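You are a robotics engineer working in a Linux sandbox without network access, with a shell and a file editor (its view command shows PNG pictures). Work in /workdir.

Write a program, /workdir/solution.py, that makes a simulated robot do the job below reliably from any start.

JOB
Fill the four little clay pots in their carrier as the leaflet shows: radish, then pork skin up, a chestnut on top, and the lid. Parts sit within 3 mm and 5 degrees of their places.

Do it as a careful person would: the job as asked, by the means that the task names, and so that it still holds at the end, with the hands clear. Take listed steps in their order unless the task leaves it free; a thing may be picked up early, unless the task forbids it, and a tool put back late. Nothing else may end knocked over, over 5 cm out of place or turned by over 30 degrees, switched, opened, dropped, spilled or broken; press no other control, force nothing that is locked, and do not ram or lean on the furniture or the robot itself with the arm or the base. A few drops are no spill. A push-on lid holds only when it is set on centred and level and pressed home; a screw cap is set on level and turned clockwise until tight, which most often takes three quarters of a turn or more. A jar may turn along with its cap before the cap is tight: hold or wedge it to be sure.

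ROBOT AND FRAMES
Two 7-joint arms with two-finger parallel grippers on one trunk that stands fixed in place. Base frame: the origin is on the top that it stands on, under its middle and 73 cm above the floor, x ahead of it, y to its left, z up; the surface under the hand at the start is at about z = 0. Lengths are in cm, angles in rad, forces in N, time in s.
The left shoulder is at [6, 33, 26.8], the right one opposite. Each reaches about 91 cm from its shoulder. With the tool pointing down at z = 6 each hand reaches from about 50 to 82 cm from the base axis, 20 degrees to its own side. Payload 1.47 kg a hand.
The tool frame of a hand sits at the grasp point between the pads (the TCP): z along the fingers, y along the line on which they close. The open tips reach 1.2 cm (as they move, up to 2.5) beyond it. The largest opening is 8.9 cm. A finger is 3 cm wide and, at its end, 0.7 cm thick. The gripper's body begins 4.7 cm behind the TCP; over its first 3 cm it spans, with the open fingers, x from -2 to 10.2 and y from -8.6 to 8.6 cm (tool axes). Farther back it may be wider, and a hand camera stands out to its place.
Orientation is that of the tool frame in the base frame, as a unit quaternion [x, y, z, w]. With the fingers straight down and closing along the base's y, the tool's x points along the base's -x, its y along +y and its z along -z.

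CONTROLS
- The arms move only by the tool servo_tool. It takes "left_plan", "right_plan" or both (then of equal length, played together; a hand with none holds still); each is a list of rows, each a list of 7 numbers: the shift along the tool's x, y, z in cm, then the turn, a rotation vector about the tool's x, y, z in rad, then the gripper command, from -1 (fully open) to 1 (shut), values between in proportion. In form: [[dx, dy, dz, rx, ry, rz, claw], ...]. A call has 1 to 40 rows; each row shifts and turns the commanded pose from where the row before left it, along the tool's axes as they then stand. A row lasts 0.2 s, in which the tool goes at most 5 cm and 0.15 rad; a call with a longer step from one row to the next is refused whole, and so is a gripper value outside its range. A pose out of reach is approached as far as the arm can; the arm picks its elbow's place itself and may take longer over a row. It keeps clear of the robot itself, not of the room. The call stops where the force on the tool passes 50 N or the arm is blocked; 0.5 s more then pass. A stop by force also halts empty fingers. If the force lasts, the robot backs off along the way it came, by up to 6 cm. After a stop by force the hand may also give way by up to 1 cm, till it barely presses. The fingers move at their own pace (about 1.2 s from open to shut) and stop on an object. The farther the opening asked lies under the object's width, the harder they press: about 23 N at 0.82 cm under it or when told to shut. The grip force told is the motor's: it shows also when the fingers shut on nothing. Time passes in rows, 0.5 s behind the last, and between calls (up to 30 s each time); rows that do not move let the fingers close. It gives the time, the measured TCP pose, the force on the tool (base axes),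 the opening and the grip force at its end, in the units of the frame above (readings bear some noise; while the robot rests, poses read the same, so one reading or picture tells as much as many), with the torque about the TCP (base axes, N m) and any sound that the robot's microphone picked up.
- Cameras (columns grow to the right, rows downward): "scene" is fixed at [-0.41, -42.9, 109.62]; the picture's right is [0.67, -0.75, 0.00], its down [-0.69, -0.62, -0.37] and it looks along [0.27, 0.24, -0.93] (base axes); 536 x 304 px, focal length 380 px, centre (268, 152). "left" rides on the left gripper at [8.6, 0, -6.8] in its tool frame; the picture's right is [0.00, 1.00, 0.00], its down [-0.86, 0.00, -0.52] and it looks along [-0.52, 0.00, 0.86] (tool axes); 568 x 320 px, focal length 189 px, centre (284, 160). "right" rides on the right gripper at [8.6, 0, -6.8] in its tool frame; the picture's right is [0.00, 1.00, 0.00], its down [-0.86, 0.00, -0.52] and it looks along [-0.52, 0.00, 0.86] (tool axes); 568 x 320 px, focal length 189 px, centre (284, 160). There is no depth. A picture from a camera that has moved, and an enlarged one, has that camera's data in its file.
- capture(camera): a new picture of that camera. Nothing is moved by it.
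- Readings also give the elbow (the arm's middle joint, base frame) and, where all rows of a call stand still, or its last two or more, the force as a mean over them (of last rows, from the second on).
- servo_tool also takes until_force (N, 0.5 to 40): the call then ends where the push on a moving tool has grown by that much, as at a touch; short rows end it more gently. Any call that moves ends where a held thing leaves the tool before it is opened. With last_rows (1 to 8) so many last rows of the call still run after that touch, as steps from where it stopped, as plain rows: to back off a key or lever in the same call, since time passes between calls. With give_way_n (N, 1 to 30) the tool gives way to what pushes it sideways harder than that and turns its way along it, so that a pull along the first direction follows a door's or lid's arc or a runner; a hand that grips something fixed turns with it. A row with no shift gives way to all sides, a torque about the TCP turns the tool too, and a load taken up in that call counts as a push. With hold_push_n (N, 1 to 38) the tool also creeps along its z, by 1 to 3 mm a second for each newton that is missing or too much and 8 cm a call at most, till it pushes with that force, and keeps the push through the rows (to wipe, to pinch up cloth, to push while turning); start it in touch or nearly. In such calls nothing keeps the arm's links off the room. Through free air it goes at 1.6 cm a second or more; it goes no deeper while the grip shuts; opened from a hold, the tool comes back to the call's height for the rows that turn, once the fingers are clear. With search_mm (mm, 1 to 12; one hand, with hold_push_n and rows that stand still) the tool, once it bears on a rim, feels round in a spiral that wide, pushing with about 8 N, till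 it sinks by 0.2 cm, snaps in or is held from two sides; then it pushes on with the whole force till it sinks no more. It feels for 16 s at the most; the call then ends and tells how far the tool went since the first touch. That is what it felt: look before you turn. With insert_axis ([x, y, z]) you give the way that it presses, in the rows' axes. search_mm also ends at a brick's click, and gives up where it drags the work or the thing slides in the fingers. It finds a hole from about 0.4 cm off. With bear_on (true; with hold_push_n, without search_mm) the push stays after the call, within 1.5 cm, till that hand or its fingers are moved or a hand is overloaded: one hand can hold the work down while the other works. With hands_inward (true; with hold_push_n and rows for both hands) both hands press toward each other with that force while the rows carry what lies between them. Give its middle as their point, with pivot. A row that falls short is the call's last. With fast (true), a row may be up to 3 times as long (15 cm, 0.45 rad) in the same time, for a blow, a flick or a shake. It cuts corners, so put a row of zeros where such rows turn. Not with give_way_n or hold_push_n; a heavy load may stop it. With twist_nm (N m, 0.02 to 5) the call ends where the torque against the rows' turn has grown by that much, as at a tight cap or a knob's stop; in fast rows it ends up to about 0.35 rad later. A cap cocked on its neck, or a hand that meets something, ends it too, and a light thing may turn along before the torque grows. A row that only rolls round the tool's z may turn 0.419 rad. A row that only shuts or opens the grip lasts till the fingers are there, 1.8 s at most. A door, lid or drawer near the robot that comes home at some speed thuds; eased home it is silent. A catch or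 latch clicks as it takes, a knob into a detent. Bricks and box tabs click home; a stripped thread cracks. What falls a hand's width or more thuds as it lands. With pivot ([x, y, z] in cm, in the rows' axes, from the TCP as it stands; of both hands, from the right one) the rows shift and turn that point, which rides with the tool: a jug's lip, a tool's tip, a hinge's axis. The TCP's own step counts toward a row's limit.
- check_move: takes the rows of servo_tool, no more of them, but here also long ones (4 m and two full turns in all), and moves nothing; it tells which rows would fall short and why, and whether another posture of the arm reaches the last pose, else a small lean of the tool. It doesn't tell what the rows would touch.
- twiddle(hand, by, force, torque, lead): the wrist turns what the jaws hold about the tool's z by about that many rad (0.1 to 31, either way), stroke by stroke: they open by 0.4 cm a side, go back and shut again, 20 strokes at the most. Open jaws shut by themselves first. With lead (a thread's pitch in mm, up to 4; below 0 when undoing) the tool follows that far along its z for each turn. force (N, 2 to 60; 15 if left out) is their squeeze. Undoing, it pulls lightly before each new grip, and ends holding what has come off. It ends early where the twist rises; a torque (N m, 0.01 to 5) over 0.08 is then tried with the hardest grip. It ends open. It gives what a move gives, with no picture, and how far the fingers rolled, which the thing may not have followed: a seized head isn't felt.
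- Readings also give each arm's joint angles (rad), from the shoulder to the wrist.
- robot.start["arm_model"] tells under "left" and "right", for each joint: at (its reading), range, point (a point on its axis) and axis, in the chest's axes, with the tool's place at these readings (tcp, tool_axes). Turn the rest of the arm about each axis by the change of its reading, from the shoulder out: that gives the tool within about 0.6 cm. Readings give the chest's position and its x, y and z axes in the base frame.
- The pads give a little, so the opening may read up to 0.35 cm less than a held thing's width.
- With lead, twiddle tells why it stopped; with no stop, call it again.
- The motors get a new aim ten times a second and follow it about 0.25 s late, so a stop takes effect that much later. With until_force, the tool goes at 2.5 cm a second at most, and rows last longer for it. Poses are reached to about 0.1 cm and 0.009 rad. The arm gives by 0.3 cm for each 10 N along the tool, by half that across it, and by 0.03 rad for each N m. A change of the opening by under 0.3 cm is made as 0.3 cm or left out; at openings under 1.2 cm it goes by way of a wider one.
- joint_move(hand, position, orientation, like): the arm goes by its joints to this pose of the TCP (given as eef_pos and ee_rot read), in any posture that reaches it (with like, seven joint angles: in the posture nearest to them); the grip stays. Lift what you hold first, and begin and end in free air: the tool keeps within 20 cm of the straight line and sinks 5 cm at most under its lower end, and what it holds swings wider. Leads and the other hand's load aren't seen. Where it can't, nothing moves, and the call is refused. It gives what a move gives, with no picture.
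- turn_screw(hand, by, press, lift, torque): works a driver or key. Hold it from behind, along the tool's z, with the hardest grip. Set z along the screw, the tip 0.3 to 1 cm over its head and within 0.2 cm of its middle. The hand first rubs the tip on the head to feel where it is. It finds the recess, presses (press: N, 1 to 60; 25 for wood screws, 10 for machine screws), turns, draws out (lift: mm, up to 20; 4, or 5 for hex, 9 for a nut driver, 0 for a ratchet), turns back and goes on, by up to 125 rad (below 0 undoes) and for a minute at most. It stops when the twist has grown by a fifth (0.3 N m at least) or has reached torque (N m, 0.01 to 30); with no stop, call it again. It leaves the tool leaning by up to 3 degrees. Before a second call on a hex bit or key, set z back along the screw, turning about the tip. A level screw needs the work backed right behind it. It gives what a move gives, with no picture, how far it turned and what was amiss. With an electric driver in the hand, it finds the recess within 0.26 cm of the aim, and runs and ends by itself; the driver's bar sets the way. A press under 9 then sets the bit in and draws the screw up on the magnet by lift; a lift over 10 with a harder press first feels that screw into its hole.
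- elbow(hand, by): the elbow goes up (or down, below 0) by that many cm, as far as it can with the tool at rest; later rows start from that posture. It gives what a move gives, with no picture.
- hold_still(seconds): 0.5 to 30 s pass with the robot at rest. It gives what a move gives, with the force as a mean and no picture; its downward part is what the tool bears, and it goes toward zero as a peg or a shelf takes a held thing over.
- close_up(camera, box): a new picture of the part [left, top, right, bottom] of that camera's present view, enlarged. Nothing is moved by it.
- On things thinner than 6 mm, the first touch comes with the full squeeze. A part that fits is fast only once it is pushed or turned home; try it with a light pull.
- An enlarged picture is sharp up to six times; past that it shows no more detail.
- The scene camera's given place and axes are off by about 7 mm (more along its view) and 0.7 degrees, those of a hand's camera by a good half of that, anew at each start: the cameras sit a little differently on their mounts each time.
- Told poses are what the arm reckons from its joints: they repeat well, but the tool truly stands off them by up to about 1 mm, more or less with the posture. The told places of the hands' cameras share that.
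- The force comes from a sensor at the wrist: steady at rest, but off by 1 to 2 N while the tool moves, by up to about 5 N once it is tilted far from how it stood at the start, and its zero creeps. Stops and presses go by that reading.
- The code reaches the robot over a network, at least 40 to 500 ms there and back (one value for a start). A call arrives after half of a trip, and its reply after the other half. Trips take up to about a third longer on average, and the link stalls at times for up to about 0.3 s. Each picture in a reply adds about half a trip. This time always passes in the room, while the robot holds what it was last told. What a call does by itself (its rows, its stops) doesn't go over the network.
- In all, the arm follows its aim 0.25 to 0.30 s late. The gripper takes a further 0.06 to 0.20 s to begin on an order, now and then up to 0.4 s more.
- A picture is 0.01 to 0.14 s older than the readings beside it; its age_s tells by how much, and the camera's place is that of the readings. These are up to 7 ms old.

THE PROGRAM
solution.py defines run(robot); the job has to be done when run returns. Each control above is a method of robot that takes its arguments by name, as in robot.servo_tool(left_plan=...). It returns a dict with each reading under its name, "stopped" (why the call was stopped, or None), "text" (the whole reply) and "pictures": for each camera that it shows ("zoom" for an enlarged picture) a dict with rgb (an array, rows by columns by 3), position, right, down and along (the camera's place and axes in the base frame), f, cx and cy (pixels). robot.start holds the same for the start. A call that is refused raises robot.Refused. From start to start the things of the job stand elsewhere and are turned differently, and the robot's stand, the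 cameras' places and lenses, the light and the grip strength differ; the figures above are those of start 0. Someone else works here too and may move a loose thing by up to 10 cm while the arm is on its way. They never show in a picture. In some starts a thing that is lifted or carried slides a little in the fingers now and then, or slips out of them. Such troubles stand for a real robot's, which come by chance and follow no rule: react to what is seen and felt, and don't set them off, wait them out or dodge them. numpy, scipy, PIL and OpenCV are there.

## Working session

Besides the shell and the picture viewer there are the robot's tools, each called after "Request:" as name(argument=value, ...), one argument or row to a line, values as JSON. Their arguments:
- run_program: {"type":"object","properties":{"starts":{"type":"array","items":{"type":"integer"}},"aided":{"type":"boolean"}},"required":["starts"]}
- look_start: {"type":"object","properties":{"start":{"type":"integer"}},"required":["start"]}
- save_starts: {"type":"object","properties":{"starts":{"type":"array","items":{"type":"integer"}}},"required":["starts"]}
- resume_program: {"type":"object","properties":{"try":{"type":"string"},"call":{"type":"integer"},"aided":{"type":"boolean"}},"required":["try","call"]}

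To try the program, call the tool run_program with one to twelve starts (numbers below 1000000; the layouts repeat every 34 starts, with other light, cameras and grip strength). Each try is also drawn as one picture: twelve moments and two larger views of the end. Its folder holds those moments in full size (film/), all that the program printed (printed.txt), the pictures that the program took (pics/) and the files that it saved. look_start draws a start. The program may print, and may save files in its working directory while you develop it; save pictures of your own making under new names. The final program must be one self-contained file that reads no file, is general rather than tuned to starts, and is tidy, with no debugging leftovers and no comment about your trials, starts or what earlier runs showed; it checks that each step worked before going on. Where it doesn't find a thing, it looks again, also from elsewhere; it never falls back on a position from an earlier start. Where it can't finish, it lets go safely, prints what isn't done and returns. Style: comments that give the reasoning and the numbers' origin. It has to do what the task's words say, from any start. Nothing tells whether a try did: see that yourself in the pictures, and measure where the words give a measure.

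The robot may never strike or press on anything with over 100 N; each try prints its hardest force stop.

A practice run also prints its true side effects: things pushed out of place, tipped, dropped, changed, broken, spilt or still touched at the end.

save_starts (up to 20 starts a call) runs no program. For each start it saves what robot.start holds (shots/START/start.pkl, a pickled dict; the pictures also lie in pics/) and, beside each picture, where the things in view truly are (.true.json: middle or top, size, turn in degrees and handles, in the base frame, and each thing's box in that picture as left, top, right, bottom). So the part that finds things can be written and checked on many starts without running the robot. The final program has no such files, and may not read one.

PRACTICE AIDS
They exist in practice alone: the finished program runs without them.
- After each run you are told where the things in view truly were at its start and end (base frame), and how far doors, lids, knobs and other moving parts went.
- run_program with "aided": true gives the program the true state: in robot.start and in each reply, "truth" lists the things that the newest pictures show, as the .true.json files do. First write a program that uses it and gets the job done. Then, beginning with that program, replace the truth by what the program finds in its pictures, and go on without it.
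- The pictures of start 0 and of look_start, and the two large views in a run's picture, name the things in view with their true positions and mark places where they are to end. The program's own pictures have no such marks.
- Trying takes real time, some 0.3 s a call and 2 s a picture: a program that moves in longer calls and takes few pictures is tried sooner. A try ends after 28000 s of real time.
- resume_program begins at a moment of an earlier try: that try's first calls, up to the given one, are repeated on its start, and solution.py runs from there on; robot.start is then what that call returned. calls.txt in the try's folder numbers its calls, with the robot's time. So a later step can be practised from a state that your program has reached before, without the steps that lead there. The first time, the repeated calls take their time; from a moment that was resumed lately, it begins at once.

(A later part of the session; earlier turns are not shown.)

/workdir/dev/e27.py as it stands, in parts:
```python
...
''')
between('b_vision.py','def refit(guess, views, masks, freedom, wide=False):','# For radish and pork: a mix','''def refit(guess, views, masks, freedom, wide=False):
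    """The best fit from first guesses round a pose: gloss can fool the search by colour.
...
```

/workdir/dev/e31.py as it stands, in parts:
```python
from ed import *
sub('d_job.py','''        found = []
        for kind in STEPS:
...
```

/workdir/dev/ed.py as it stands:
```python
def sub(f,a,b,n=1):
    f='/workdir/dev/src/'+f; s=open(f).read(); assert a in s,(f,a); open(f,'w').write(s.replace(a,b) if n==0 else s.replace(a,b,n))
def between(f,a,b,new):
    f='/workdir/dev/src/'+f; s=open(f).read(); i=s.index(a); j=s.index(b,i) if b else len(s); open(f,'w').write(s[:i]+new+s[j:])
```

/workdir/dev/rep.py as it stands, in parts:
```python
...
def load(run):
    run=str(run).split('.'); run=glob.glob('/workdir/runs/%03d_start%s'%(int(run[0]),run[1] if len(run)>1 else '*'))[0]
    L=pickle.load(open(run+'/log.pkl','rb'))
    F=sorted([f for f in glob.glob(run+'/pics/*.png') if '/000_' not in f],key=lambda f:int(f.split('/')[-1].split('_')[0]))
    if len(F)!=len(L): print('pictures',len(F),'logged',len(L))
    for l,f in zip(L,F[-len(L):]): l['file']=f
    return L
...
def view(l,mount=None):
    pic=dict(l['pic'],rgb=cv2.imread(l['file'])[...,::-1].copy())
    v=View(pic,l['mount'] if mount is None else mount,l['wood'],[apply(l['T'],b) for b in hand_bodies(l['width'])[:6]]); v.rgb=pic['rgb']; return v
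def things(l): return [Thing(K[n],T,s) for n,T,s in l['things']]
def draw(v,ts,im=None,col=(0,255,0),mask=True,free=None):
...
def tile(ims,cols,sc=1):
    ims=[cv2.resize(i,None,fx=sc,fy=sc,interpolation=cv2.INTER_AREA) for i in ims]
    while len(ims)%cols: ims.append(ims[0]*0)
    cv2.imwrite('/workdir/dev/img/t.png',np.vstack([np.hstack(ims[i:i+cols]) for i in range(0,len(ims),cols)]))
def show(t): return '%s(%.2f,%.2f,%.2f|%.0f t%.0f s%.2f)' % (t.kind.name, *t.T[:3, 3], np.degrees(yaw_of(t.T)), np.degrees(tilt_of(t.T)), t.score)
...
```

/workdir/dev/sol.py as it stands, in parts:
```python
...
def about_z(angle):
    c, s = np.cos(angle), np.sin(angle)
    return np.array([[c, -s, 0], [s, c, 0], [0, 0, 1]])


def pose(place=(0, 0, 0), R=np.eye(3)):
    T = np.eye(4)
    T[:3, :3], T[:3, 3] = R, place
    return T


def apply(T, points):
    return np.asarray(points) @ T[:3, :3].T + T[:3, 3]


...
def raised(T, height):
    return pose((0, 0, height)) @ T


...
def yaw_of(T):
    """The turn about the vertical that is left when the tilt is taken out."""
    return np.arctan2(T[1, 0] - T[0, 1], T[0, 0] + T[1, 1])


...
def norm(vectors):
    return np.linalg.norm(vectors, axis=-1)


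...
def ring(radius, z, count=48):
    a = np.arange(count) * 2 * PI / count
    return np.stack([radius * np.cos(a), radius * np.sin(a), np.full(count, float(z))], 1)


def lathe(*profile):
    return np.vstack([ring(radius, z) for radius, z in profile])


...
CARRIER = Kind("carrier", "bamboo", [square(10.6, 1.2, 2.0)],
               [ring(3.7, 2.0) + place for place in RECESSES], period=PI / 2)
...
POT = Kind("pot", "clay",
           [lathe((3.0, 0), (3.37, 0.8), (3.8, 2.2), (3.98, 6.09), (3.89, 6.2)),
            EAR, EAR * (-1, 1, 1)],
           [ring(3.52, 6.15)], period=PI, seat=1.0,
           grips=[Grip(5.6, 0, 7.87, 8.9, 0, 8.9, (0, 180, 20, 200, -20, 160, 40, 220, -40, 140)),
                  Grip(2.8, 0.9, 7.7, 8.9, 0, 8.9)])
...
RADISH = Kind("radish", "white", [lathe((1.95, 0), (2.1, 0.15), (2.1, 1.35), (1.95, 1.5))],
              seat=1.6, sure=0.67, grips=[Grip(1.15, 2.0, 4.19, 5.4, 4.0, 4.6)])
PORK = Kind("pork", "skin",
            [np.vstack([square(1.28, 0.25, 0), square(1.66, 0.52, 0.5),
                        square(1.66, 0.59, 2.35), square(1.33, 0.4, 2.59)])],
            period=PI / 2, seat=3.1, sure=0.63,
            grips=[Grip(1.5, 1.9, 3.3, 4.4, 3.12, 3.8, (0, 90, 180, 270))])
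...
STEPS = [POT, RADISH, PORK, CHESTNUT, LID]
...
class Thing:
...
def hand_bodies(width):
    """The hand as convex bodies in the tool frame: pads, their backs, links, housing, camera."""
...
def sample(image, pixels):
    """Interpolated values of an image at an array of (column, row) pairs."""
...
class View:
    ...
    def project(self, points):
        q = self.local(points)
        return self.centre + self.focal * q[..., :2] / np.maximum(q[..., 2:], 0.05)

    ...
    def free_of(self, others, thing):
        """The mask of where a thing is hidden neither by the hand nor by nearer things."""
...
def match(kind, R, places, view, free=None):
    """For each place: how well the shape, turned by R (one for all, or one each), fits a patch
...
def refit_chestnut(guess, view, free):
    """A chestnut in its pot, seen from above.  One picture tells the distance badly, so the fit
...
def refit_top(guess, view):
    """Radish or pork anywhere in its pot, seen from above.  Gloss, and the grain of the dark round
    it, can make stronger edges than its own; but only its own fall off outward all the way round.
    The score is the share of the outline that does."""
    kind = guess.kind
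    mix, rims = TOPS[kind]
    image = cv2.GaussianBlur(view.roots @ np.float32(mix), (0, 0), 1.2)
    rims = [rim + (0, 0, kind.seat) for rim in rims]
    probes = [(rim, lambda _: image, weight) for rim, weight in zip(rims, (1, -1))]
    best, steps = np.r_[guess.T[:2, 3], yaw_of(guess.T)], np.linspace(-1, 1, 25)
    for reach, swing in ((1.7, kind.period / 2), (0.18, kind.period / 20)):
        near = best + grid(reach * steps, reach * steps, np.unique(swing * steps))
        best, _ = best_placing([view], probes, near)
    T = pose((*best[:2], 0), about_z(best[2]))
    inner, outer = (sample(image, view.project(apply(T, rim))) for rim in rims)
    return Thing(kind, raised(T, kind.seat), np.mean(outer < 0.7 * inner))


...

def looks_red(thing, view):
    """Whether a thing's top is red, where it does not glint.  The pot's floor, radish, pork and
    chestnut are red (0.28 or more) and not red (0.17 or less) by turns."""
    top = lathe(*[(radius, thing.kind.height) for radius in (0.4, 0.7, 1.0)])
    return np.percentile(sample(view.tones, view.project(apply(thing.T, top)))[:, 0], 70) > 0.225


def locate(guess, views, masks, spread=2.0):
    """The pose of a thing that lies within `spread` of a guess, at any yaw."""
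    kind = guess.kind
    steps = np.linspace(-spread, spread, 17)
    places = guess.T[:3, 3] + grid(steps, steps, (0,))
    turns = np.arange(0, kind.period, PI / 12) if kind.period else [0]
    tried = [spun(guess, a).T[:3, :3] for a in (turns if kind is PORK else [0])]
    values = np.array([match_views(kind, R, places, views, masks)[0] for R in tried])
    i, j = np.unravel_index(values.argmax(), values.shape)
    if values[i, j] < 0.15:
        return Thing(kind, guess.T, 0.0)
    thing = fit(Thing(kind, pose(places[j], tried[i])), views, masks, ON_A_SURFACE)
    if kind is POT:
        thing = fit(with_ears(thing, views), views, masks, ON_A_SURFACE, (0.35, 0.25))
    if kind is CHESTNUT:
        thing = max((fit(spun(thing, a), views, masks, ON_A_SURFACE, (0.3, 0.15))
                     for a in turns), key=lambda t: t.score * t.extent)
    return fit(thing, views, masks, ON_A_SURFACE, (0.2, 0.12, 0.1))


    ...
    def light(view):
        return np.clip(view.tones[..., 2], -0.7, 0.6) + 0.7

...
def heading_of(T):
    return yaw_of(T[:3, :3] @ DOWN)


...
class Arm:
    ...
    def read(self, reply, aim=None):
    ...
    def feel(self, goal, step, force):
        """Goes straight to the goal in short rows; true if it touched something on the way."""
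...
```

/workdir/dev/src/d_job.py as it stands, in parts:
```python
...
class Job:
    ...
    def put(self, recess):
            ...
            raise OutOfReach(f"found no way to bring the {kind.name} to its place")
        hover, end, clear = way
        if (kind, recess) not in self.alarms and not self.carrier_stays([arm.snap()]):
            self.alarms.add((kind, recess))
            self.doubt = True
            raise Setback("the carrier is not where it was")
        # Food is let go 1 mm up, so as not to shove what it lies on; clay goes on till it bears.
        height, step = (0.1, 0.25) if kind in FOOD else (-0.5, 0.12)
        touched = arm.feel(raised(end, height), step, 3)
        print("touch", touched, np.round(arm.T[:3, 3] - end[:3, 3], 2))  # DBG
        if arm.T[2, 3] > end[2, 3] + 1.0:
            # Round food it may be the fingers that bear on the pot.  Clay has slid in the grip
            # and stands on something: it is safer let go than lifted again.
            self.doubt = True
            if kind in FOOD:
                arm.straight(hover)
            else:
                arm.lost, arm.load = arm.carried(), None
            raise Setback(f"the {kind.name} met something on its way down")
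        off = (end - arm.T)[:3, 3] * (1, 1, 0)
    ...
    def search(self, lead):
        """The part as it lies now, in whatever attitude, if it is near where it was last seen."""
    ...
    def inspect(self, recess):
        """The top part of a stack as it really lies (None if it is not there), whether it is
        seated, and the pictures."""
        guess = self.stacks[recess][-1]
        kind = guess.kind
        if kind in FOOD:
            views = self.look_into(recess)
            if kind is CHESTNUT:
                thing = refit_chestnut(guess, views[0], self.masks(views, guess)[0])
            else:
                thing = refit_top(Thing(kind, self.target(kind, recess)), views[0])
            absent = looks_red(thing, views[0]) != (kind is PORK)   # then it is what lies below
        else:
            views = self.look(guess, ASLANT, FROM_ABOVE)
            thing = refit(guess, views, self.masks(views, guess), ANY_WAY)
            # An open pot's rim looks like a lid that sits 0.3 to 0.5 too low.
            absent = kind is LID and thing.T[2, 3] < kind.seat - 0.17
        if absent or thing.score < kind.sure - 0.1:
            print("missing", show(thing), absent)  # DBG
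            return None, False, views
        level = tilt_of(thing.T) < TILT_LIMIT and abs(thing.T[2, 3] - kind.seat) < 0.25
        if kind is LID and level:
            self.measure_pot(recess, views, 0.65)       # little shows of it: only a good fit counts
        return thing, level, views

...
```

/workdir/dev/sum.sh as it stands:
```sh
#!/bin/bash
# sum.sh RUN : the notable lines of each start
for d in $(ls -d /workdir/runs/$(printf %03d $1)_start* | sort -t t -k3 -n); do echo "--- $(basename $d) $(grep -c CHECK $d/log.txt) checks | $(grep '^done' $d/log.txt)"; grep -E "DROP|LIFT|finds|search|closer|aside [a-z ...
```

```bash
cd /workdir/dev; ./sum.sh 59 30 | grep -v -E "^closer|radish.*CORRECT"
```

```text
--- 059_start103 0 checks | done [5, 5, 5, 5] time 1255.5
SETBACK 91 Trying again: the pot does not lie as it seemed to
search pot(18.00,14.05,0.00|-93 t0 s0.83) pot(18.04,13.85,0.10|169 t0 s0.65) 730
missing radish(33.14,-14.82,1.60|-93 t0 s1.00) True
SETBACK 365 Trying again: the radish is not in its place
missing radish(33.13,-14.82,1.60|-93 t0 s1.00) True
finds None
search radish(33.14,-14.87,1.62|-93 t0 s1.00) radish(36.31,-18.97,7.77|-61 t60 s0.30) 213
SETBACK 429 Trying again: a radish is still lost
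finds radish(33.14,-14.79,1.60|-93 t0 s1.00)
placed chestnut(33.14,-14.82,5.70|-94 t0 s0.97) shift 0.17 yaw 0.4 CORRECT
--- 059_start104 0 checks | done [5, 5, 5, 5] time 1069.7
slip at [31.8 10.   6.1] 4.6 4.6 stopped in row 7 (left hand): the held thing left the tool; the commanded pose is now the measure
SETBACK 125 Trying again: the pot slipped out of the fingers
search pot(18.50,-1.38,0.00|-95 t0 s0.83) pot(18.72,-1.35,0.07|-158 t0 s0.80) 733
--- 059_start105 0 checks | done [5, 5, 5, 5] time 1224.3
SETBACK 132 Trying again: the pot does not lie as it seemed to
search pot(32.50,-2.43,0.00|-86 t0 s0.85) pot(32.43,-2.37,0.09|-175 t0 s0.79) 724
slip at [48.   5.6  3.4] 4.0 0.0 stopped in row 6 (left hand): the held thing left the tool; the commanded pose is now the measure
SETBACK 340 Trying again: the radish slipped out of the fingers
search radish(48.00,6.07,0.48|-86 t0 s0.83) radish(47.80,6.10,0.56|-50 t1 s0.94) 216
placed chestnut(34.21,-25.73,5.70|-83 t0 s0.90) shift 0.06 yaw 3.4 CORRECT
--- 059_start106 1 checks | done [5, 5, 5, 5] time 1165.8
--- 059_start107 0 checks | done [5, 5, 5, 5] time 1555.0
SETBACK 141 Trying again: the pot met something on its way down
missing pot(28.86,-18.78,1.19|-83 t3 s0.47) False
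finds None
search pot(29.50,-18.89,1.00|-84 t0 s0.86) pot(30.31,-17.77,1.78|-71 t14 s0.85) 750
aside pot(30.31,-17.77,1.77|-71 t14 s0.84) pitch 0.35 [31.          4.49200452  0.        ]
search pot(32.00,5.61,0.00|-84 t0 s0.88) pot(32.07,5.42,0.06|105 t0 s0.80) 733
SETBACK 231 Trying again: the pot met something on its way down
missing pot(29.56,-18.90,1.09|-88 t1 s0.47) False
finds None
search pot(29.50,-18.89,1.00|-84 t0 s0.89) pot(30.34,-17.98,1.73|-67 t13 s0.81) 754
aside pot(30.34,-17.98,1.73|-67 t13 s0.80) pitch 0.18 [31.          4.49200452  0.        ]
search pot(31.00,4.61,0.00|-84 t0 s0.83) pot(30.99,4.34,0.05|-45 t0 s0.82) 728
placed chestnut(18.01,-9.90,5.70|-81 t0 s0.94) shift 0.08 yaw 3.1 CORRECT
placed chestnut(19.37,-20.37,5.70|-86 t0 s0.96) shift 0.26 yaw 2.0 CORRECT
--- 059_start108 0 checks | done [5, 5, 5, 5] time 1057.2
slip at [ 26.4 -38.2   4.4] 0.0 22.6 stopped in row 18 (right hand): the held thing left the tool; the commanded pose is now the m
SETBACK 702 Trying again: the lid slipped out of the fingers
search lid(21.00,-42.01,0.00|-90 t0 s0.67) lid(21.20,-41.75,0.08|-109 t1 s0.67) 484
--- 059_start109 2 checks | done [5, 5, 5, 5] time 1066.3
placed chestnut(22.01,6.29,5.70|-96 t0 s0.92) shift 0.13 yaw 3.1 CORRECT
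placed chestnut(32.29,5.63,5.70|-92 t0 s0.95) shift 0.24 yaw 1.0 CORRECT
--- 059_start110 1 checks | done [5, 5, 5, 5] time 969.6
--- 059_start111 0 checks | done [5, 5, 5, 5] time 1018.8
--- 059_start112 1 checks | done [5, 5, 5, 5] time 1272.8
SETBACK 120 Trying again: the pot does not lie as it seemed to
search pot(31.00,1.51,0.00|-88 t0 s0.80) pot(31.18,1.48,0.09|-7 t0 s0.81) 733
--- 059_start125 0 checks | done [5, 5, 5, 5] time 987.5
SETBACK 294 Trying again: the radish does not lie as it seemed to
search radish(48.50,13.17,0.48|-90 t0 s0.81) radish(48.36,13.01,0.58|-127 t2 s0.86) 216
--- 059_start133 1 checks | done [5, 5, 5, 5] time 949.4
```

```bash
cd /workdir/dev; grep -B12 -A4 "SETBACK 141" ../runs/059_start107/log.txt | cut -c1-190; echo ...; grep -B12 -A3 "SETBACK 231" ../runs/059_start107/log.txt | cut -c1-190; python3 - <<'E'
from rep import *
L=load('59.107'); print([l['n'] for l in L if 115<l['n']<236])
L=load('59.103'); print([l['n'] for l in L if 350<l['n']<440])
E
```

```text
ALIGN pot(19.23,-20.22,1.06|-84 t0 s0.84) [ 0.08 -0.01  0.  ] 0.2
potoff 1 0.12 -0.3
placed pot(19.27,-20.23,1.05|-84 t0 s0.86) shift 0.12 yaw 0.3 
== pot 122 200.7
stays 0.83
examine pot(16.50,6.11,0.00|-84 t0 s0.74) pot(16.22,6.28,0.05|-14 t0 s0.85)
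   match 0.87 floor 0.05
gripped pot 7.88 27.2 at [16.21  6.32  5.54]
held pot [ 0.06 -0.02 -0.05] score 0.72
stays 0.70
   STOP 141 stopped in row 3 (left hand): the force on the tool changed by as much as was asked; the commanded pose now lies on the row's line, as far along as th [-0.5, 0.0, -1.4] [-0.3, 0.
touch True [-0.05  0.02  2.65]
SETBACK 141 Trying again: the pot met something on its way down
stays 0.69
carrier anew carrier(23.80,-14.51,-0.05|-84 t0 s0.78) moved 0.01
missing pot(28.86,-18.78,1.19|-83 t3 s0.47) False
finds None
...
aside pot(30.31,-17.77,1.77|-71 t14 s0.84) pitch 0.35 [31.          4.49200452  0.        ]
search pot(32.00,5.61,0.00|-84 t0 s0.88) pot(32.07,5.42,0.06|105 t0 s0.80) 733
closer pot(32.06,5.44,0.05|105 t0 s0.80) 1120
== pot 213 340.2
stays 0.87
examine pot(32.06,5.44,0.05|105 t0 s0.81) pot(32.09,5.46,0.02|105 t0 s0.80)
   match 0.89 floor 0.02
gripped pot 7.88 27.7 at [32.12  5.44  5.57]
held pot [ 0.03  0.   -0.08] score 0.79
stays 0.73
   STOP 231 stopped in row 3 (left hand): the force on the tool changed by as much as was asked; the commanded pose now lies on the row's line, as far along as th [0.0, -0.2, 0.4] [-0.2, 0.2
touch True [ 0.   -0.05  2.56]
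SETBACK 231 Trying again: the pot met something on its way down
stays 0.69
carrier anew carrier(23.81,-14.52,0.00|-84 t0 s0.81) moved 0.02
missing pot(29.56,-18.90,1.09|-88 t1 s0.47) False
[119, 122, 125, 129, 132, 137, 140, 146, 149, 152, 155, 158, 161, 164, 167, 170, 173, 176, 179, 182, 187, 195, 198, 201, 204, 207, 210, 213, 216, 219, 222, 227, 230]
[351, 354, 359, 365, 368, 371, 374, 377, 380, 383, 386, 391, 397, 407, 411, 414, 417, 420, 423, 426, 429, 432, 435]
```

```bash
cd /workdir/dev; cat > t45.py <<'E'
import glob,re,collections,numpy as np
n=0;R=[]
for f in sorted(glob.glob('/workdir/runs/0[3-5]*/log.txt')):
    ls=open(f).read().split('\n'); kind=None
    for i,l in enumerate(ls):
        if l.startswith('gripped'): kind=l.split()[1]
        m=re.match(r'touch (True|False) \[(.*)\]',l)
        if m:
            n+=1; z=float(m[2].split()[2])
            if m[1]=='True':
                s=[x for x in ls[i-2:i] if 'STOP' in x]
                R.append((kind,z,f.split('/')[3],re.search(r'row (\d+)',s[-1])[1] if s else None,s[-1][s[-1].index('['):] if s else ''))
        if l.startswith('touch at pick'):
            s=ls[i-1]; print('pick',f.split('/')[3],l,re.search(r'row (\d+)',s)[1] if 'STOP' in s else s[:30],s[s.index('['):] if 'STOP' in s else '')
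print(n,len(R))
for k in ('pot','radish','pork','chestnut','lid'):
    z=np.array([r[1] for r in R if r[0]==k]); 
    if len(z): print(k,len(z),np.percentile(z,[0,5,50,95,100]).round(2))
for r in R:
    if r[1]>0.3: print(r)
print([r for r in R if r[0]=='pot'][-6:])
E
python3 t45.py | cut -c1-700 | tail -60
```

```text
pork 21 [-0.04 -0.04  0.17  0.45  1.22]
chestnut 9 [0.13 0.15 0.44 1.45 1.47]
lid 318 [-0.05 -0.02 -0.    0.46  0.73]
('lid', 0.58, '030_start17', None, '')
('lid', 0.67, '030_start20', None, '')
('pot', 2.22, '031_start27', None, '')
('pot', 0.38, '031_start31', None, '')
('pot', 0.34, '031_start32', None, '')
('chestnut', 0.41, '031_start32', None, '')
('pot', 0.51, '035_start26', None, '')
('pork', 0.34, '035_start9', None, '')
('pot', 1.09, '040_start60', None, '')
('lid', 0.73, '040_start60', None, '')
('lid', 0.63, '040_start67', None, '')
('lid', 0.65, '040_start67', None, '')
('pot', 1.09, '041_start60', '16', '[-0.5, -0.2, -2.0] [-0.5, 0.1, -0.3]')
('lid', 0.58, '044_start39', '20', '[0.3, 0.4, 0.3] [0.4, 0.0, -0.2]')
('lid', 0.61, '048_start40', '20', '[0.4, 0.8, 0.4] [-1.0, -0.4, 0.7]')
('pork', 0.36, '048_start42', '23', '[0.0, -0.1, 0.4] [-1.0, 0.1, 0.5]')
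('chestnut', 0.44, '048_start42', '13', '[0.0, 0.0, 0.4] [-0.5, 0.0, 0.5]')
('lid', 0.62, '048_start42', '21', '[-0.1, -0.3, 0.6] [-0.8, 0.0, 0.3]')
('pot', 0.32, '048_start47', '21', '[-0.5, -0.5, -1.8] [0.6, 0.3, 0.6]')
('pork', 1.22, '048_start47', '20', '[-0.5, -0.1, 0.1] [-0.2, 0.6, 1.2]')
('pot', 0.41, '050_start205', '21', '[0.0, -0.2, -1.3] [-0.2, 0.3, 0.2]')
('pot', 0.55, '050_start205', '20', '[0.1, -0.6, -1.5] [-0.1, -0.1, -0.1]')
('chestnut', 1.47, '050_start205', '10', '[1.7, 0.4, 0.3] [-0.3, 1.9, -0.8]')
('chestnut', 1.39, '050_start205', '10', '[1.6, 0.1, 0.1] [-0.9, 1.6, 0.2]')
('chestnut', 1.43, '050_start205', '10', '[1.5, 0.0, 0.0] [-0.1, 1.3, -1.4]')
('chestnut', 1.23, '050_start205', '11', '[1.5, 0.1, 0.2] [-0.9, 1.2, -0.1]')
('pork', 0.45, '050_start207', '23', '[-0.1, 0.2, -1.1] [-0.1, -0.1, 0.5]')
('pot', 0.35, '050_start207', '21', '[-0.1, 0.3, -2.9] [-0.2, 0.1, 0.6]')
('pot', 0.63, '050_start209', '20', '[0.1, -0.1, -1.9] [0.5, -0.4, 0.2]')
('pot', 0.32, '050_start209', '21', '[-0.1, -0.2, -1.6] [0.3, -0.7, 0.0]')
('pot', 0.69, '050_start209', '19', '[0.2, -0.4, -0.5] [0.2, -0.6, -0.4]')
('lid', 0.39, '052_start72', '22', '[-0.4, 0.1, -0.4] [0.4, -0.4, 0.6]')
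('pot', 0.69, '052_start77', '18', '[0.2, 0.6, 0.3] [0.4, 0.0, 0.0]')
('pot', 0.77, '052_start80', '19', '[-0.1, 0.2, -1.2] [0.0, 0.4, 0.1]')
('pot', 0.31, '058_start102', '23', '[0.3, 0.2, -2.2] [0.1, 0.4, -0.8]')
('lid', 0.6, '058_start131', '21', '[-0.8, 0.3, -0.4] [0.3, 0.0, 0.0]')
('lid', 0.67, '058_start131', '21', '[-0.4, 0.4, -0.2] [-0.3, 0.2, -0.3]')
('pot', 0.39, '058_start90', '21', '[0.3, 0.1, -1.2] [0.1, 0.0, 0.3]')
('lid', 0.57, '058_start90', '21', '[-0.6, 0.8, -0.3] [0.9, 0.8, 1.1]')
('pot', 0.69, '058_start92', '19', '[-0.4, 0.7, -1.2] [-0.4, -0.3, 0.1]')
('lid', 0.54, '058_start92', '21', '[-0.1, 0.4, -0.6] [-0.3, -0.3, -0.6]')
('lid', 0.46, '058_start93', '22', '[-0.3, 0.2, -0.4] [0.1, 0.0, 1.3]')
('lid', 0.54, '058_start96', '21', '[0.2, 0.4, 0.8] [-1.1, 0.0, 0.0]')
('lid', 0.39, '058_start99', '21', '[-0.2, 0.6, 0.4] [-0.2, 0.5, -0.4]')
('lid', 0.43, '059_start104', '22', '[-0.6, 0.5, 0.2] [0.0, -0.1, 0.2]')
('lid', 0.45, '059_start104', '21', '[-0.6, 0.1, 0.4] [-1.0, 0.5, 0.5]')
('pot', 0.38, '059_start105', '21', '[-0.1, -0.2, -1.8] [0.2, 0.0, -0.1]')
('pot', 2.65, '059_start107', '3', '[-0.5, 0.0, -1.4] [-0.3, 0.4, 0.5]')
('pot', 2.56, '059_start107', '3', '[0.0, -0.2, 0.4] [-0.2, 0.2, 0.5]')
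('pork', 0.44, '059_start107', '23', '[-0.5, 0.2, 0.2] [-1.1, 0.4, 0.5]')
('chestnut', 0.36, '059_start107', '13', '[-0.2, 0.2, 0.4] [-0.7, -0.1, 1.2]')
('lid', 0.46, '059_start107', '22', '[-0.6, 0.1, -0.2] [-0.7, 0.0, 0.0]')
('pot', 0.49, '059_start108', '20', '[0.0, -0.3, -1.3] [0.4, -0.2, -0.3]')
('pot', 0.35, '059_start108', '20', '[-0.4, -0.3, -1.6] [0.3, -0.3, -0.1]')
('lid', 0.58, '059_start108', '21', '[-0.5, -0.1, -0.4] [0.6, -0.7, 0.6]')
('lid', 0.64, '059_start112', '20', '[-0.4, -0.8, 0.2] [-0.1, 0.0, -0.8]')
[('pot', -0.0, '059_start125', '25', '[-0.1, -0.1, -1.7] [-0.4, 0.1, 0.3]'), ('pot', -0.0, '059_start125', '24', '[0.2, -0.1, -1.5] [-0.5, 0.2, 0.5]'), ('pot', 0.01, '059_start133', '25', '[-0.3, 0.6, -0.8] [0.5, -0.2, 0.3]'), ('pot', 0.0, '059_start133', '26', '[-0.7, 0.3, -1.1] [0.5, 0.0, 0.4]'), ('pot', -0.01, '059_start133', '24', '[-0.4, 0.5, -0.6] [0.3, 0.0, 0.2]'), ('pot', -0.0, '059_start133', '25', '[0.2, 0.5, 0.8] [0.3, 0.1, 0.1]')]
```

```bash
cd /workdir/dev; python3 rep.py 59.107 3 0.75 137 140 146 149 227 230
```

```text
(no output)
```

View /workdir/dev/img/t.png

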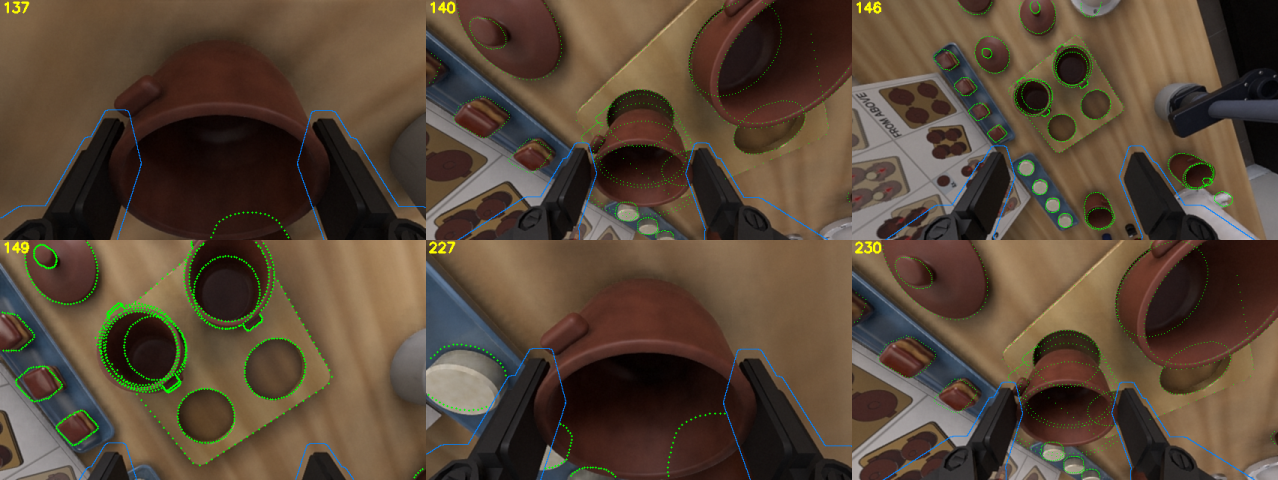

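```bash
cd /workdir/dev; cat > t46.py <<'E'
from rep import *
L=load('59.107')
for l in L:
    if l['n'] in (140,230) or l['load'] and l['load'][0]=='pot' and l['point'] is None:
        T=l['T']; ts=things(l)
        print(l['n'],np.round(T[:3,3],1),'axis',np.round(T[:3,2],2),'heading %.2f'%heading_of(T),'cam',np.round(l['pic']['position'],1),[show(t) for t in ts if t.kind is POT and t.T[2,3]>0.5])
        for b in hand_bodies(7.9)[6:8]: 
            p=apply(T,b); print('    lowest',np.round(p[np.argsort(p[:,2])[:2]],1).tolist())
E
python3 t46.py; grep -n -i -E "camera|housing" NOTES* notes* 2>/dev/null | head
```

```text
99 [ 19.2 -20.3   9.3] axis [ 0. -0. -1.] heading 1.68 cam [ 20.2 -28.8  16.1] []
    lowest [[13.7, -18.6, 14.0], [14.3, -24.7, 14.0]]
    lowest [[17.4, -24.4, 15.6], [21.8, -23.9, 15.6]]
140 [ 29.5 -19.1   9.2] axis [-0.  0. -1.] heading 0.97 cam [ 24.6 -26.2  16. ] ['pot(19.27,-20.23,1.05|-84 t0 s0.86)']
    lowest [[31.7, -25.4, 13.9], [35.1, -20.3, 13.9]]
    lowest [[24.9, -29.7, 15.5], [29.1, -23.6, 15.5]]
230 [ 29.5 -19.2   9.1] axis [-0.  0. -1.] heading 0.97 cam [ 24.7 -26.3  15.9] ['pot(19.27,-20.23,1.05|-84 t0 s0.86)']
    lowest [[31.7, -25.4, 13.8], [35.1, -20.4, 13.8]]
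    lowest [[24.9, -29.8, 15.4], [21.3, -27.3, 15.4]]
320 [ 29.5 -19.2   9.2] axis [ 0.  0. -1.] heading 0.98 cam [ 24.7 -26.3  15.9] ['pot(19.27,-20.23,1.05|-84 t0 s0.86)']
    lowest [[22.9, -19.5, 13.9], [31.7, -25.4, 13.9]]
    lowest [[21.3, -27.3, 15.4], [25.0, -29.8, 15.4]]
347 [18.  -9.8  9.1] axis [ 0. -0. -1.] heading 1.67 cam [ 18.9 -18.4  15.9] ['pot(29.59,-19.14,1.06|-84 t1 s0.86)', 'pot(19.27,-20.23,1.05|-84 t0 s0.86)']
    lowest [[23.0, -7.1, 13.8], [12.5, -8.1, 13.8]]
    lowest [[20.6, -13.4, 15.4], [16.2, -13.9, 15.4]]
375 [28.5 -8.8  9.2] axis [ 0.21 -0.2  -0.96] heading 2.37 cam [ 33.  -13.2  18.2] ['pot(29.59,-19.14,1.06|-84 t1 s0.86)', 'pot(19.27,-20.23,1.05|-84 t0 s0.86)', 'pot(18.06,-9.86,1.05|-84 t0 s0.83)']
    lowest [[22.3, -10.2, 13.0], [29.7, -2.6, 13.1]]
    lowest [[28.3, -11.7, 16.3], [31.3, -8.6, 16.4]]
```

```bash
cd /workdir/dev; cat > e32.py <<'E'
from ed import *
sub('d_job.py','''        touched = arm.feel(raised(end, height), step, 3)
        print("touch", touched, np.round(arm.T[:3, 3] - end[:3, 3], 2))  # DBG
        if arm.T[2, 3] > end[2, 3] + 1.0:
''','''        for force in (3, 5):    # the sensor errs by 2 N on the move: an early touch is tried again
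            touched = arm.feel(raised(end, height), step, force)
            print("touch", touched, np.round(arm.T[:3, 3] - end[:3, 3], 2))  # DBG
            if arm.T[2, 3] < end[2, 3] + 1.0:
                break
        else:
''')
E
PYTHONPATH=. python3 e32.py; awk 'length>100 && !/# DBG$/' src/*.py
cat > t47.py <<'E'
from rep import *
L=load('59.103'); ims=[]
def red(thing,view):
    top = lathe(*[(radius, thing.kind.height) for radius in (0.4, 0.7, 1.0)])
    t=sample(view.tones, view.project(apply(thing.T, top))); return np.percentile(t[:,0],70), np.median(t,0)
for l in L:
    if 280<l['n']<480 and l['point'] is not None and abs(l['point'][2]-6.1)<0.2:
        v=view(l); t=refit_top(Thing(RADISH,pose((*l['point'][:2],1.6))),v); r=red(t,v); print(l['n'],l['side'],show(t),np.round(r[0],3),np.round(r[1],2))
        im=draw(v,[t],mask=False); cv2.putText(im,str(l['n']),(140,16),0,0.6,(0,255,255),2); ims.append(im[:,130:440])
tile(ims[:12],6,0.7)
E
python3 t47.py
```

```text
304 left radish(23.25,-3.99,1.60|0 t0 s1.00) 0.185 [ 0.18  0.65 -0.21]
328 left radish(33.65,-4.60,1.60|0 t0 s1.00) 0.203 [ 0.19  0.64 -0.12]
342 right radish(33.08,-15.03,1.60|0 t0 s1.00) 0.231 [ 0.22  0.47 -0.71]
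345 right radish(22.69,-14.43,1.60|0 t0 s1.00) 0.232 [ 0.22  0.57 -0.56]
348 right radish(33.69,-4.64,1.60|0 t0 s1.00) 0.224 [ 0.22  0.55 -0.66]
351 right radish(23.28,-4.03,1.60|0 t0 s1.00) 0.213 [ 0.2   0.57 -0.56]
354 right radish(33.06,-15.06,1.60|0 t0 s1.00) 0.221 [ 0.21  0.47 -0.79]
365 right radish(33.15,-14.83,1.60|0 t0 s1.00) 0.26 [ 0.25  0.57 -0.63]
368 right radish(33.14,-14.83,1.60|0 t0 s1.00) 0.255 [ 0.25  0.56 -0.57]
386 right radish(22.66,-14.35,1.60|0 t0 s1.00) 0.216 [ 0.21  0.67 -0.43]
397 right radish(22.72,-14.30,1.60|0 t0 s1.00) 0.216 [ 0.21  0.67 -0.47]
432 left radish(33.14,-14.79,1.60|0 t0 s1.00) 0.199 [ 0.19  0.64 -0.29]
435 left radish(33.15,-14.79,1.60|0 t0 s1.00) 0.194 [ 0.18  0.64 -0.28]
446 left radish(33.06,-15.00,1.60|0 t0 s1.00) 0.189 [ 0.18  0.64 -0.3 ]
477 right radish(23.81,-3.75,1.60|0 t0 s0.65) 0.592 [ 0.55  0.56 -0.54]
```

View /workdir/dev/img/t.png

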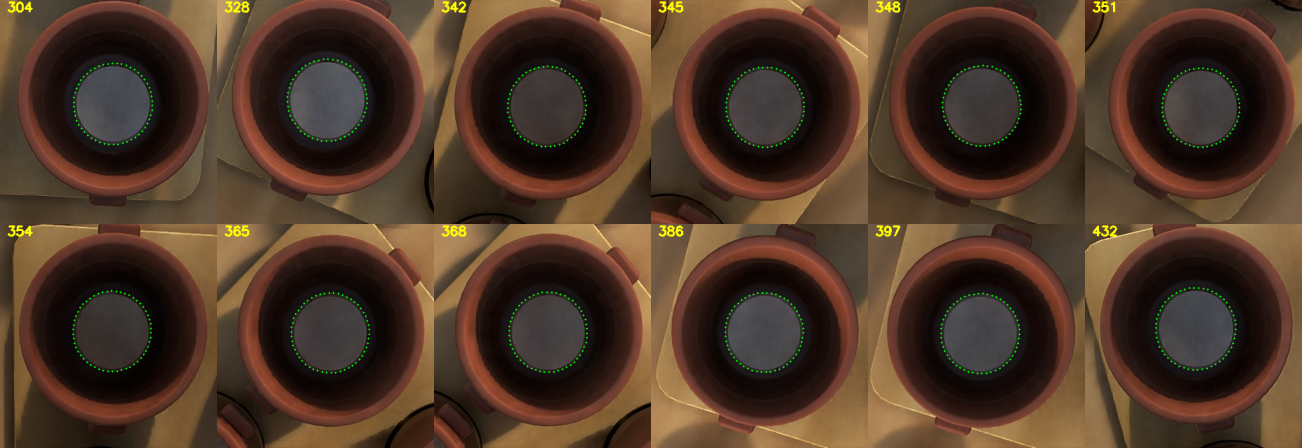

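```bash
cd /workdir/dev; cat > t48.py <<'E'
from rep import *
import os
from multiprocessing import Pool
def feats(thing,pot,v):
    top = lathe(*[(radius, thing.kind.height) for radius in (0.4, 0.7, 1.0)])
    t=sample(v.tones, v.project(apply(thing.T, top))); rim=sample(v.tones, v.project(apply(pot.T, ring(3.73,6.2))))
    return [thing.score,np.percentile(t[:,0],70),*np.median(t,0),*np.median(rim,0)]
def job(d):
    r=os.path.basename(d); run='%d.%s'%(int(r[:3]),r.split('start')[1]); out=[]
    try: L=load(run)
    except Exception: return out
    if 'finds' in open(d+'/log.txt').read() and r!='059_start103': return out
    seen=Counter()
    for l in L:
        if l['point'] is None or abs(l['point'][2]-6.13)>0.15 or l['load']: continue
        ts=[t for t in things(l) if norm(t.T[:2,3]-l['point'][:2])<1.5 and t.T[2,3]>0.8 and t.kind is not CARRIER]
        if not ts or ts[0].kind is not POT or len(ts)>4: continue
        lv=len(ts)-1
        seen[lv,l['side']]+=1
        if seen[lv,l['side']]>4 and r!='059_start103': continue
        v=view(l); pot=ts[0]
        for k in (lv,lv+1):
            if not 1<=k<=3: continue
            g=Thing(STEPS[k],pose((*pot.T[:2,3],STEPS[k].seat),about_z(yaw_of(things(l)[0].T))))
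            if k==3:
                if seen[lv,l['side']]>2: continue
                t=refit_chestnut(g,v,v.free_of([pot],g))
            else: t=refit_top(g,v)
            out.append((r,l['n'],k,k==lv,feats(t,pot,v)))
    return out
if __name__=='__main__':
    D=[d for d in sorted(glob.glob('/workdir/runs/0[45]*')) if os.path.exists(d+'/log.pkl') and d[14:17] in('045','048','050','052','058','059')]
    with Pool(2) as p: R=sum(p.map(job,D,1),[])
    pickle.dump(R,open('red.pkl','wb')); print(len(D),len(R))
E
OMP_NUM_THREADS=1 timeout 570 python3 t48.py 2>&1 | tail -3
```

```text
56 1053
```

```bash
cd /workdir/dev; cat > t49.py <<'E'
import pickle,numpy as np
np.set_printoptions(linewidth=200,suppress=True)
R=pickle.load(open('red.pkl','rb'))
for k,name in ((1,'radish'),(2,'pork'),(3,'chestnut')):
    for pres in (True,False):
        X=[r for r in R if r[2]==k and r[3]==pres]; F=np.array([r[4] for r in X])
        if not len(F): continue
        print(name,'present' if pres else 'ABSENT',len(F))
        for lab,v in (('score',F[:,0]),('red70',F[:,1]),('red-rim',F[:,1]-F[:,5]),('red/rim',F[:,1]/F[:,5]),('blue-rim',F[:,3]-F[:,6]),('light-rim',F[:,4]-F[:,7])):
            o=np.argsort(v); print('   %-9s'%lab,np.percentile(v,[0,1,5,50,95,99,100]).round(2),X[o[0]][:2],X[o[-1]][:2])
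E
python3 t49.py
```

```text
radish present 353
   score     [0.98 1.   1.   1.   1.   1.   1.  ] ('048_start35', 320) ('048_start35', 233)
   red70     [0.07 0.07 0.08 0.11 0.19 0.23 0.26] ('052_start70', 252) ('059_start103', 365)
   red-rim   [-0.37 -0.36 -0.35 -0.33 -0.27 -0.25 -0.21] ('058_start89', 335) ('059_start103', 365)
   red/rim   [0.17 0.18 0.19 0.24 0.41 0.47 0.55] ('052_start70', 252) ('059_start103', 365)
   blue-rim  [0.38 0.42 0.44 0.51 0.68 0.79 0.81] ('059_start108', 352) ('059_start103', 304)
   light-rim [-0.16 -0.08  0.05  0.32  0.5   0.62  0.66] ('059_start108', 352) ('059_start105', 278)
radish ABSENT 1
   score     [0.29 0.29 0.29 0.29 0.29 0.29 0.29] ('052_start72', 341) ('052_start72', 341)
   red70     [0.38 0.38 0.38 0.38 0.38 0.38 0.38] ('052_start72', 341) ('052_start72', 341)
   red-rim   [-0.08 -0.08 -0.08 -0.08 -0.08 -0.08 -0.08] ('052_start72', 341) ('052_start72', 341)
   red/rim   [0.82 0.82 0.82 0.82 0.82 0.82 0.82] ('052_start72', 341) ('052_start72', 341)
   blue-rim  [0.4 0.4 0.4 0.4 0.4 0.4 0.4] ('052_start72', 341) ('052_start72', 341)
   light-rim [-0.55 -0.55 -0.55 -0.55 -0.55 -0.55 -0.55] ('052_start72', 341) ('052_start72', 341)
pork present 173
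   score     [0.88 0.93 0.96 1.   1.   1.   1.  ] ('058_start91', 549) ('059_start133', 439)
   red70     [0.24 0.31 0.37 0.57 0.68 0.7  0.71] ('059_start105', 503) ('048_start35', 375)
   red-rim   [-0.17 -0.1  -0.06  0.13  0.22  0.24  0.25] ('059_start105', 503) ('048_start35', 423)
   red/rim   [0.58 0.76 0.86 1.28 1.48 1.52 1.54] ('059_start105', 503) ('048_start35', 423)
   blue-rim  [0.07 0.11 0.17 0.37 0.57 0.69 0.76] ('058_start91', 501) ('059_start103', 477)
   light-rim [-0.24 -0.23 -0.17  0.08  0.46  0.61  0.65] ('058_start91', 525) ('059_start105', 503)
pork ABSENT 353
   score     [0.   0.02 0.04 0.12 0.33 0.4  0.46] ('058_start90', 439) ('058_start92', 309)
   red70     [0.12 0.32 0.36 0.42 0.48 0.51 0.52] ('059_start125', 378) ('058_start93', 358)
   red-rim   [-0.34 -0.12 -0.07 -0.01  0.04  0.06  0.07] ('058_start90', 439) ('059_start108', 278)
   red/rim   [0.28 0.72 0.85 0.96 1.09 1.14 1.17] ('058_start90', 439) ('059_start108', 278)
   blue-rim  [-0.36 -0.3  -0.26 -0.12  0.05  0.28  0.52] ('059_start125', 250) ('059_start125', 378)
   light-rim [-1.49 -1.43 -1.32 -0.99 -0.78 -0.35  0.48] ('058_start89', 244) ('059_start125', 378)
chestnut present 87
   score     [0.9  0.9  0.92 0.95 0.97 0.97 0.97] ('059_start105', 605) ('048_start41', 568)
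   red70     [-0.11 -0.1  -0.09 -0.06 -0.04 -0.03 -0.03] ('052_start72', 565) ('058_start88', 443)
   red-rim   [-0.61 -0.61 -0.54 -0.5  -0.46 -0.46 -0.46] ('059_start103', 588) ('058_start88', 443)
   red/rim   [-0.26 -0.24 -0.21 -0.13 -0.08 -0.07 -0.06] ('052_start72', 565) ('058_start88', 443)
   blue-rim  [-0.49 -0.45 -0.43 -0.26 -0.13 -0.1  -0.1 ] ('059_start125', 507) ('048_start44', 532)
   light-rim [0.39 0.43 0.48 0.6  0.73 0.77 0.77] ('059_start105', 605) ('059_start103', 588)
chestnut ABSENT 86
   score     [0.59 0.62 0.65 0.7  0.75 0.75 0.75] ('058_start99', 518) ('052_start65', 463)
   red70     [0.32 0.35 0.44 0.58 0.69 0.72 0.72] ('059_start105', 503) ('048_start35', 375)
   red-rim   [-0.09 -0.06  0.01  0.14  0.23  0.24  0.24] ('059_start105', 503) ('058_start93', 406)
   red/rim   [0.77 0.86 1.02 1.32 1.51 1.52 1.54] ('059_start105', 503) ('052_start74', 382)
   blue-rim  [-0.28 -0.19 -0.11  0.27  0.53  0.66  0.7 ] ('048_start42', 401) ('059_start103', 477)
   light-rim [-1.12 -1.06 -0.81 -0.06  0.31  0.51  0.57] ('052_start65', 463) ('059_start105', 503)
```

```bash
cd /workdir/dev; cat > e33.py <<'E'
from ed import *
between('b_vision.py','def looks_red(thing, view):','def locate(guess','''def looks_red(thing, pot, view):
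    """Whether a thing's top, where it does not glint, is as red as its pot's rim in the same
    light.  The pork's skin falls short of that by 0.17 at most, a chestnut by 0.46 or more."""
    top = lathe(*[(radius, thing.kind.height) for radius in (0.4, 0.7, 1.0)])
    own, clay = (sample(view.tones, view.project(points))[:, 0]
                 for points in (apply(thing.T, top), apply(pot.T, ring(3.73, POT.height))))
    return np.percentile(own, 70) > np.median(clay) - 0.3


''')
sub('d_job.py','''        guess = self.stacks[recess][-1]
        kind = guess.kind
''','''        pot, guess = self.stacks[recess][0], self.stacks[recess][-1]
        kind = guess.kind
''')
sub('d_job.py','''            absent = looks_red(thing, views[0]) != (kind is PORK)   # then it is what lies below
''','''            # The outline alone may take pork for a chestnut, and cannot tell which side is up.
            absent = kind is not RADISH and looks_red(thing, pot, views[0]) != (kind is PORK)
''')
sub('b_vision.py','''    The score is the share of the outline that does."""''','''    The score is the share of the outline that does: about 0.9 or more, and under 0.5 without it."""''')
E
PYTHONPATH=. python3 e33.py; awk 'length>100 && !/# DBG$/' src/*.py; cat src/*.py > sol.py
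cat > t50.py <<'E'
from rep import *
import os
S=[]
for d in sorted(glob.glob('/workdir/runs/05[289]*')):
    r=os.path.basename(d); L=load('%d.%s'%(int(r[:3]),r.split('start')[1])); c=0
    for l in L:
        if l['point'] is None or abs(l['point'][2]-4.1)>0.15 or l['load'] or max(l['stacks'])>1: continue
        cam=np.array(l['pic']['position'])
        if norm((cam-l['point'])[:2])>2: continue
        c+=1
        if c>4: break
        v=view(l); t=refit_top(Thing(RADISH,pose((*l['point'][:2],1.6))),v); S.append((t.score,r,l['n']))
S.sort(); print(len(S),np.percentile([s[0] for s in S],[0,50,95,100]).round(2),S[-3:])
E
python3 t50.py
```

```text
144 [0.29 0.31 0.33 0.35] [(np.float64(0.3541666666666667), '058_start96', 110), (np.float64(0.3541666666666667), '059_start107', 108), (np.float64(0.3541666666666667), '059_start108', 108)]
```

```bash
cd /workdir/dev; cat > t51.py <<'E'
import glob,re,collections,numpy as np
np.set_printoptions(linewidth=200,suppress=True)
D=collections.defaultdict(list)
def nums(s): return [float(x) for x in re.findall(r'-?\d+\.?\d*(?:e-?\d+)?',s)]
for f in sorted(glob.glob('/workdir/runs/0[45]*/log.txt')):
    r=f.split('/')[3]
    if r[:3] not in ('045','048','052','054','058','059','050'): continue
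    ls=open(f).read().split('\n'); kind=None
    for i,l in enumerate(ls):
        add=lambda k,v: D[k].append((v,r))
        if l.startswith('held'):
            n=nums(l); k=l.split()[1]; add('held score '+k,n[3]); add('held off '+k,np.linalg.norm(n[:3]))
        elif l.startswith('gripped'):
            n=nums(l); k=l.split()[1]; add('width '+k,n[0]); add('pinch '+k,n[1])
        elif l.startswith('placed lid'):
            n=nums(l); add('lid z',n[2]); add('lid tilt',n[4])
        elif l.startswith('pot pot'): add('measure_pot',nums(l)[-1])
        elif l.startswith('mount'): add('share',nums(l)[-1])
        elif l.startswith('leaflet'): add('leaflet',nums(l)[-1])
        elif l.startswith('carrier ['): add('carrier',nums(l)[-1])
        elif l.startswith('carrier anew'): add('anew',nums(l)[-2])
        elif l.startswith('examine') and not any('does not lie' in x for x in ls[i+1:i+4]):
            k=l.split()[1].split('(')[0]; n=nums(l); add('detect '+k,n[5]); add('z '+k,n[8]); m=nums(ls[i+1]); add('colour '+k,m[-2]); add('floor '+k,m[-1])
            if k=='pork': add('skin',m[0])
for k in sorted(D):
    v=sorted(D[k]); print('%-20s'%k,len(v),np.percentile([x[0] for x in v],[0,1,5,50,95,99,100]).round(2),v[0][1],v[-1][1])
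E
python3 t51.py
```

```text
anew                 22 [0.64 0.64 0.65 0.7  0.81 0.86 0.87] 050_start205 045_start46
carrier              58 [1.43 1.52 1.64 1.95 2.23 2.39 2.54] 059_start110 059_start103
colour chestnut      245 [0.77 0.8  0.82 0.98 1.   1.   1.  ] 050_start205 059_start133
colour lid           216 [0.9  0.92 0.93 0.96 0.98 0.98 0.99] 045_start46 048_start35
colour pork          228 [0.84 0.87 0.9  0.97 0.99 1.   1.  ] 050_start201 058_start93
colour pot           246 [0.73 0.78 0.83 0.88 0.92 0.93 0.94] 050_start205 059_start106
colour radish        242 [0.6  0.7  0.8  0.94 0.98 0.98 0.99] 052_start75 052_start65
detect chestnut      245 [0.61 0.66 0.7  0.81 0.93 0.98 0.99] 050_start202 058_start91
detect lid           216 [0.57 0.63 0.67 0.81 0.9  0.92 0.92] 058_start87 059_start133
detect pork          228 [0.64 0.7  0.78 0.9  0.99 0.99 1.  ] 050_start205 058_start100
detect pot           246 [0.62 0.64 0.68 0.78 0.86 0.88 0.9 ] 059_start107 059_start103
detect radish        242 [0.6  0.68 0.74 0.87 0.95 0.96 0.96] 050_start207 059_start133
floor chestnut       245 [-0.12 -0.1  -0.07 -0.01  0.04  0.06  0.08] 058_start99 058_start91
floor lid            216 [-0.04 -0.03 -0.01  0.03  0.08  0.1   0.14] 050_start206 050_start207
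floor pork           228 [-0.07 -0.04 -0.02  0.04  0.1   0.14  0.15] 050_start201 052_start77
floor pot            246 [0.   0.02 0.03 0.06 0.12 0.14 0.15] 058_start89 048_start44
floor radish         242 [-0.01  0.    0.02  0.07  0.11  0.13  1.16] 059_start103 048_start42
held off chestnut    286 [0.01 0.01 0.02 0.06 0.16 0.24 0.39] 048_start40 045_start38
held off lid         229 [0.01 0.03 0.04 0.08 0.19 0.3  0.36] 048_start42 045_start38
held off pork        234 [0.01 0.02 0.03 0.08 0.18 0.36 0.61] 048_start35 050_start205
held off pot         464 [0.01 0.02 0.04 0.14 0.25 0.29 0.39] 052_start65 052_start77
held off radish      251 [0.01 0.02 0.04 0.08 0.22 0.27 0.28] 048_start45 058_start96
held score chestnut  286 [0.54 0.57 0.62 0.8  0.9  0.92 0.93] 045_start38 052_start73
held score lid       229 [0.49 0.61 0.68 0.78 0.86 0.89 0.94] 050_start201 059_start107
held score pork      234 [0.62 0.64 0.71 0.77 0.81 0.82 0.87] 050_start205 050_start202
held score pot       464 [0.41 0.54 0.63 0.73 0.81 0.83 0.88] 059_start107 050_start209
held score radish    251 [0.43 0.55 0.68 0.93 0.98 0.99 1.  ] 050_start206 058_start87
leaflet              57 [1.81 1.91 2.03 2.18 2.31 2.35 2.36] 052_start75 052_start73
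lid tilt             205 [0.   0.   0.   1.   1.   3.92 5.  ] 048_start40 058_start131
lid z                205 [6.55 6.56 6.57 6.61 6.64 6.95 7.02] 058_start102 048_start42
measure_pot          1474 [0.66 0.73 0.8  0.91 0.95 0.97 0.97] 052_start77 059_start104
pinch chestnut       286 [ 2.9   2.9   3.    4.3   9.6  11.76 14.8 ] 045_start38 048_start41
pinch lid            229 [20.1  20.5  20.8  27.6  28.3  28.47 28.5 ] 045_start46 059_start105
pinch pork           239 [0.   0.14 3.39 4.7  6.6  7.26 7.4 ] 048_start42 059_start108
pinch pot            464 [20.3  20.6  21.02 27.3  28.   28.2  28.3 ] 052_start73 059_start111
pinch radish         251 [ 2.9   2.9   3.    3.9   7.1   7.85 15.4 ] 048_start40 048_start42
share                114 [0.94 0.94 0.95 0.98 0.99 1.   1.  ] 048_start41 050_start201
skin                 228 [0.   0.07 0.1  0.17 0.22 0.24 0.28] 059_start110 058_start92
width chestnut       286 [2.39 2.55 2.56 2.6  2.84 2.85 2.89] 045_start38 050_start202
width lid            229 [1.86 1.86 1.87 1.88 1.89 7.96 8.01] 058_start92 050_start206
width pork           239 [2.16 2.34 3.28 3.32 3.33 3.36 3.36] 050_start203 050_start209
width pot            464 [7.83 7.83 7.84 7.88 7.89 7.89 7.97] 048_start42 058_start90
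width radish         251 [4.1  4.12 4.12 4.16 4.21 4.22 4.22] 059_start103 059_start109
z chestnut           245 [-0.12 -0.1  -0.04  0.46  0.52  0.54  0.56] 058_start99 058_start91
z lid                216 [-0.04 -0.03 -0.01  0.03  0.08  0.1   0.14] 050_start206 050_start207
z pork               228 [-0.07 -0.03  0.44  0.52  0.58  0.62  0.63] 050_start201 052_start77
z pot                246 [0.   0.02 0.03 0.06 0.12 0.14 0.15] 058_start89 048_start44
z radish             242 [0.   0.04 0.1  0.54 0.59 0.61 1.16] 050_start201 048_start42
```

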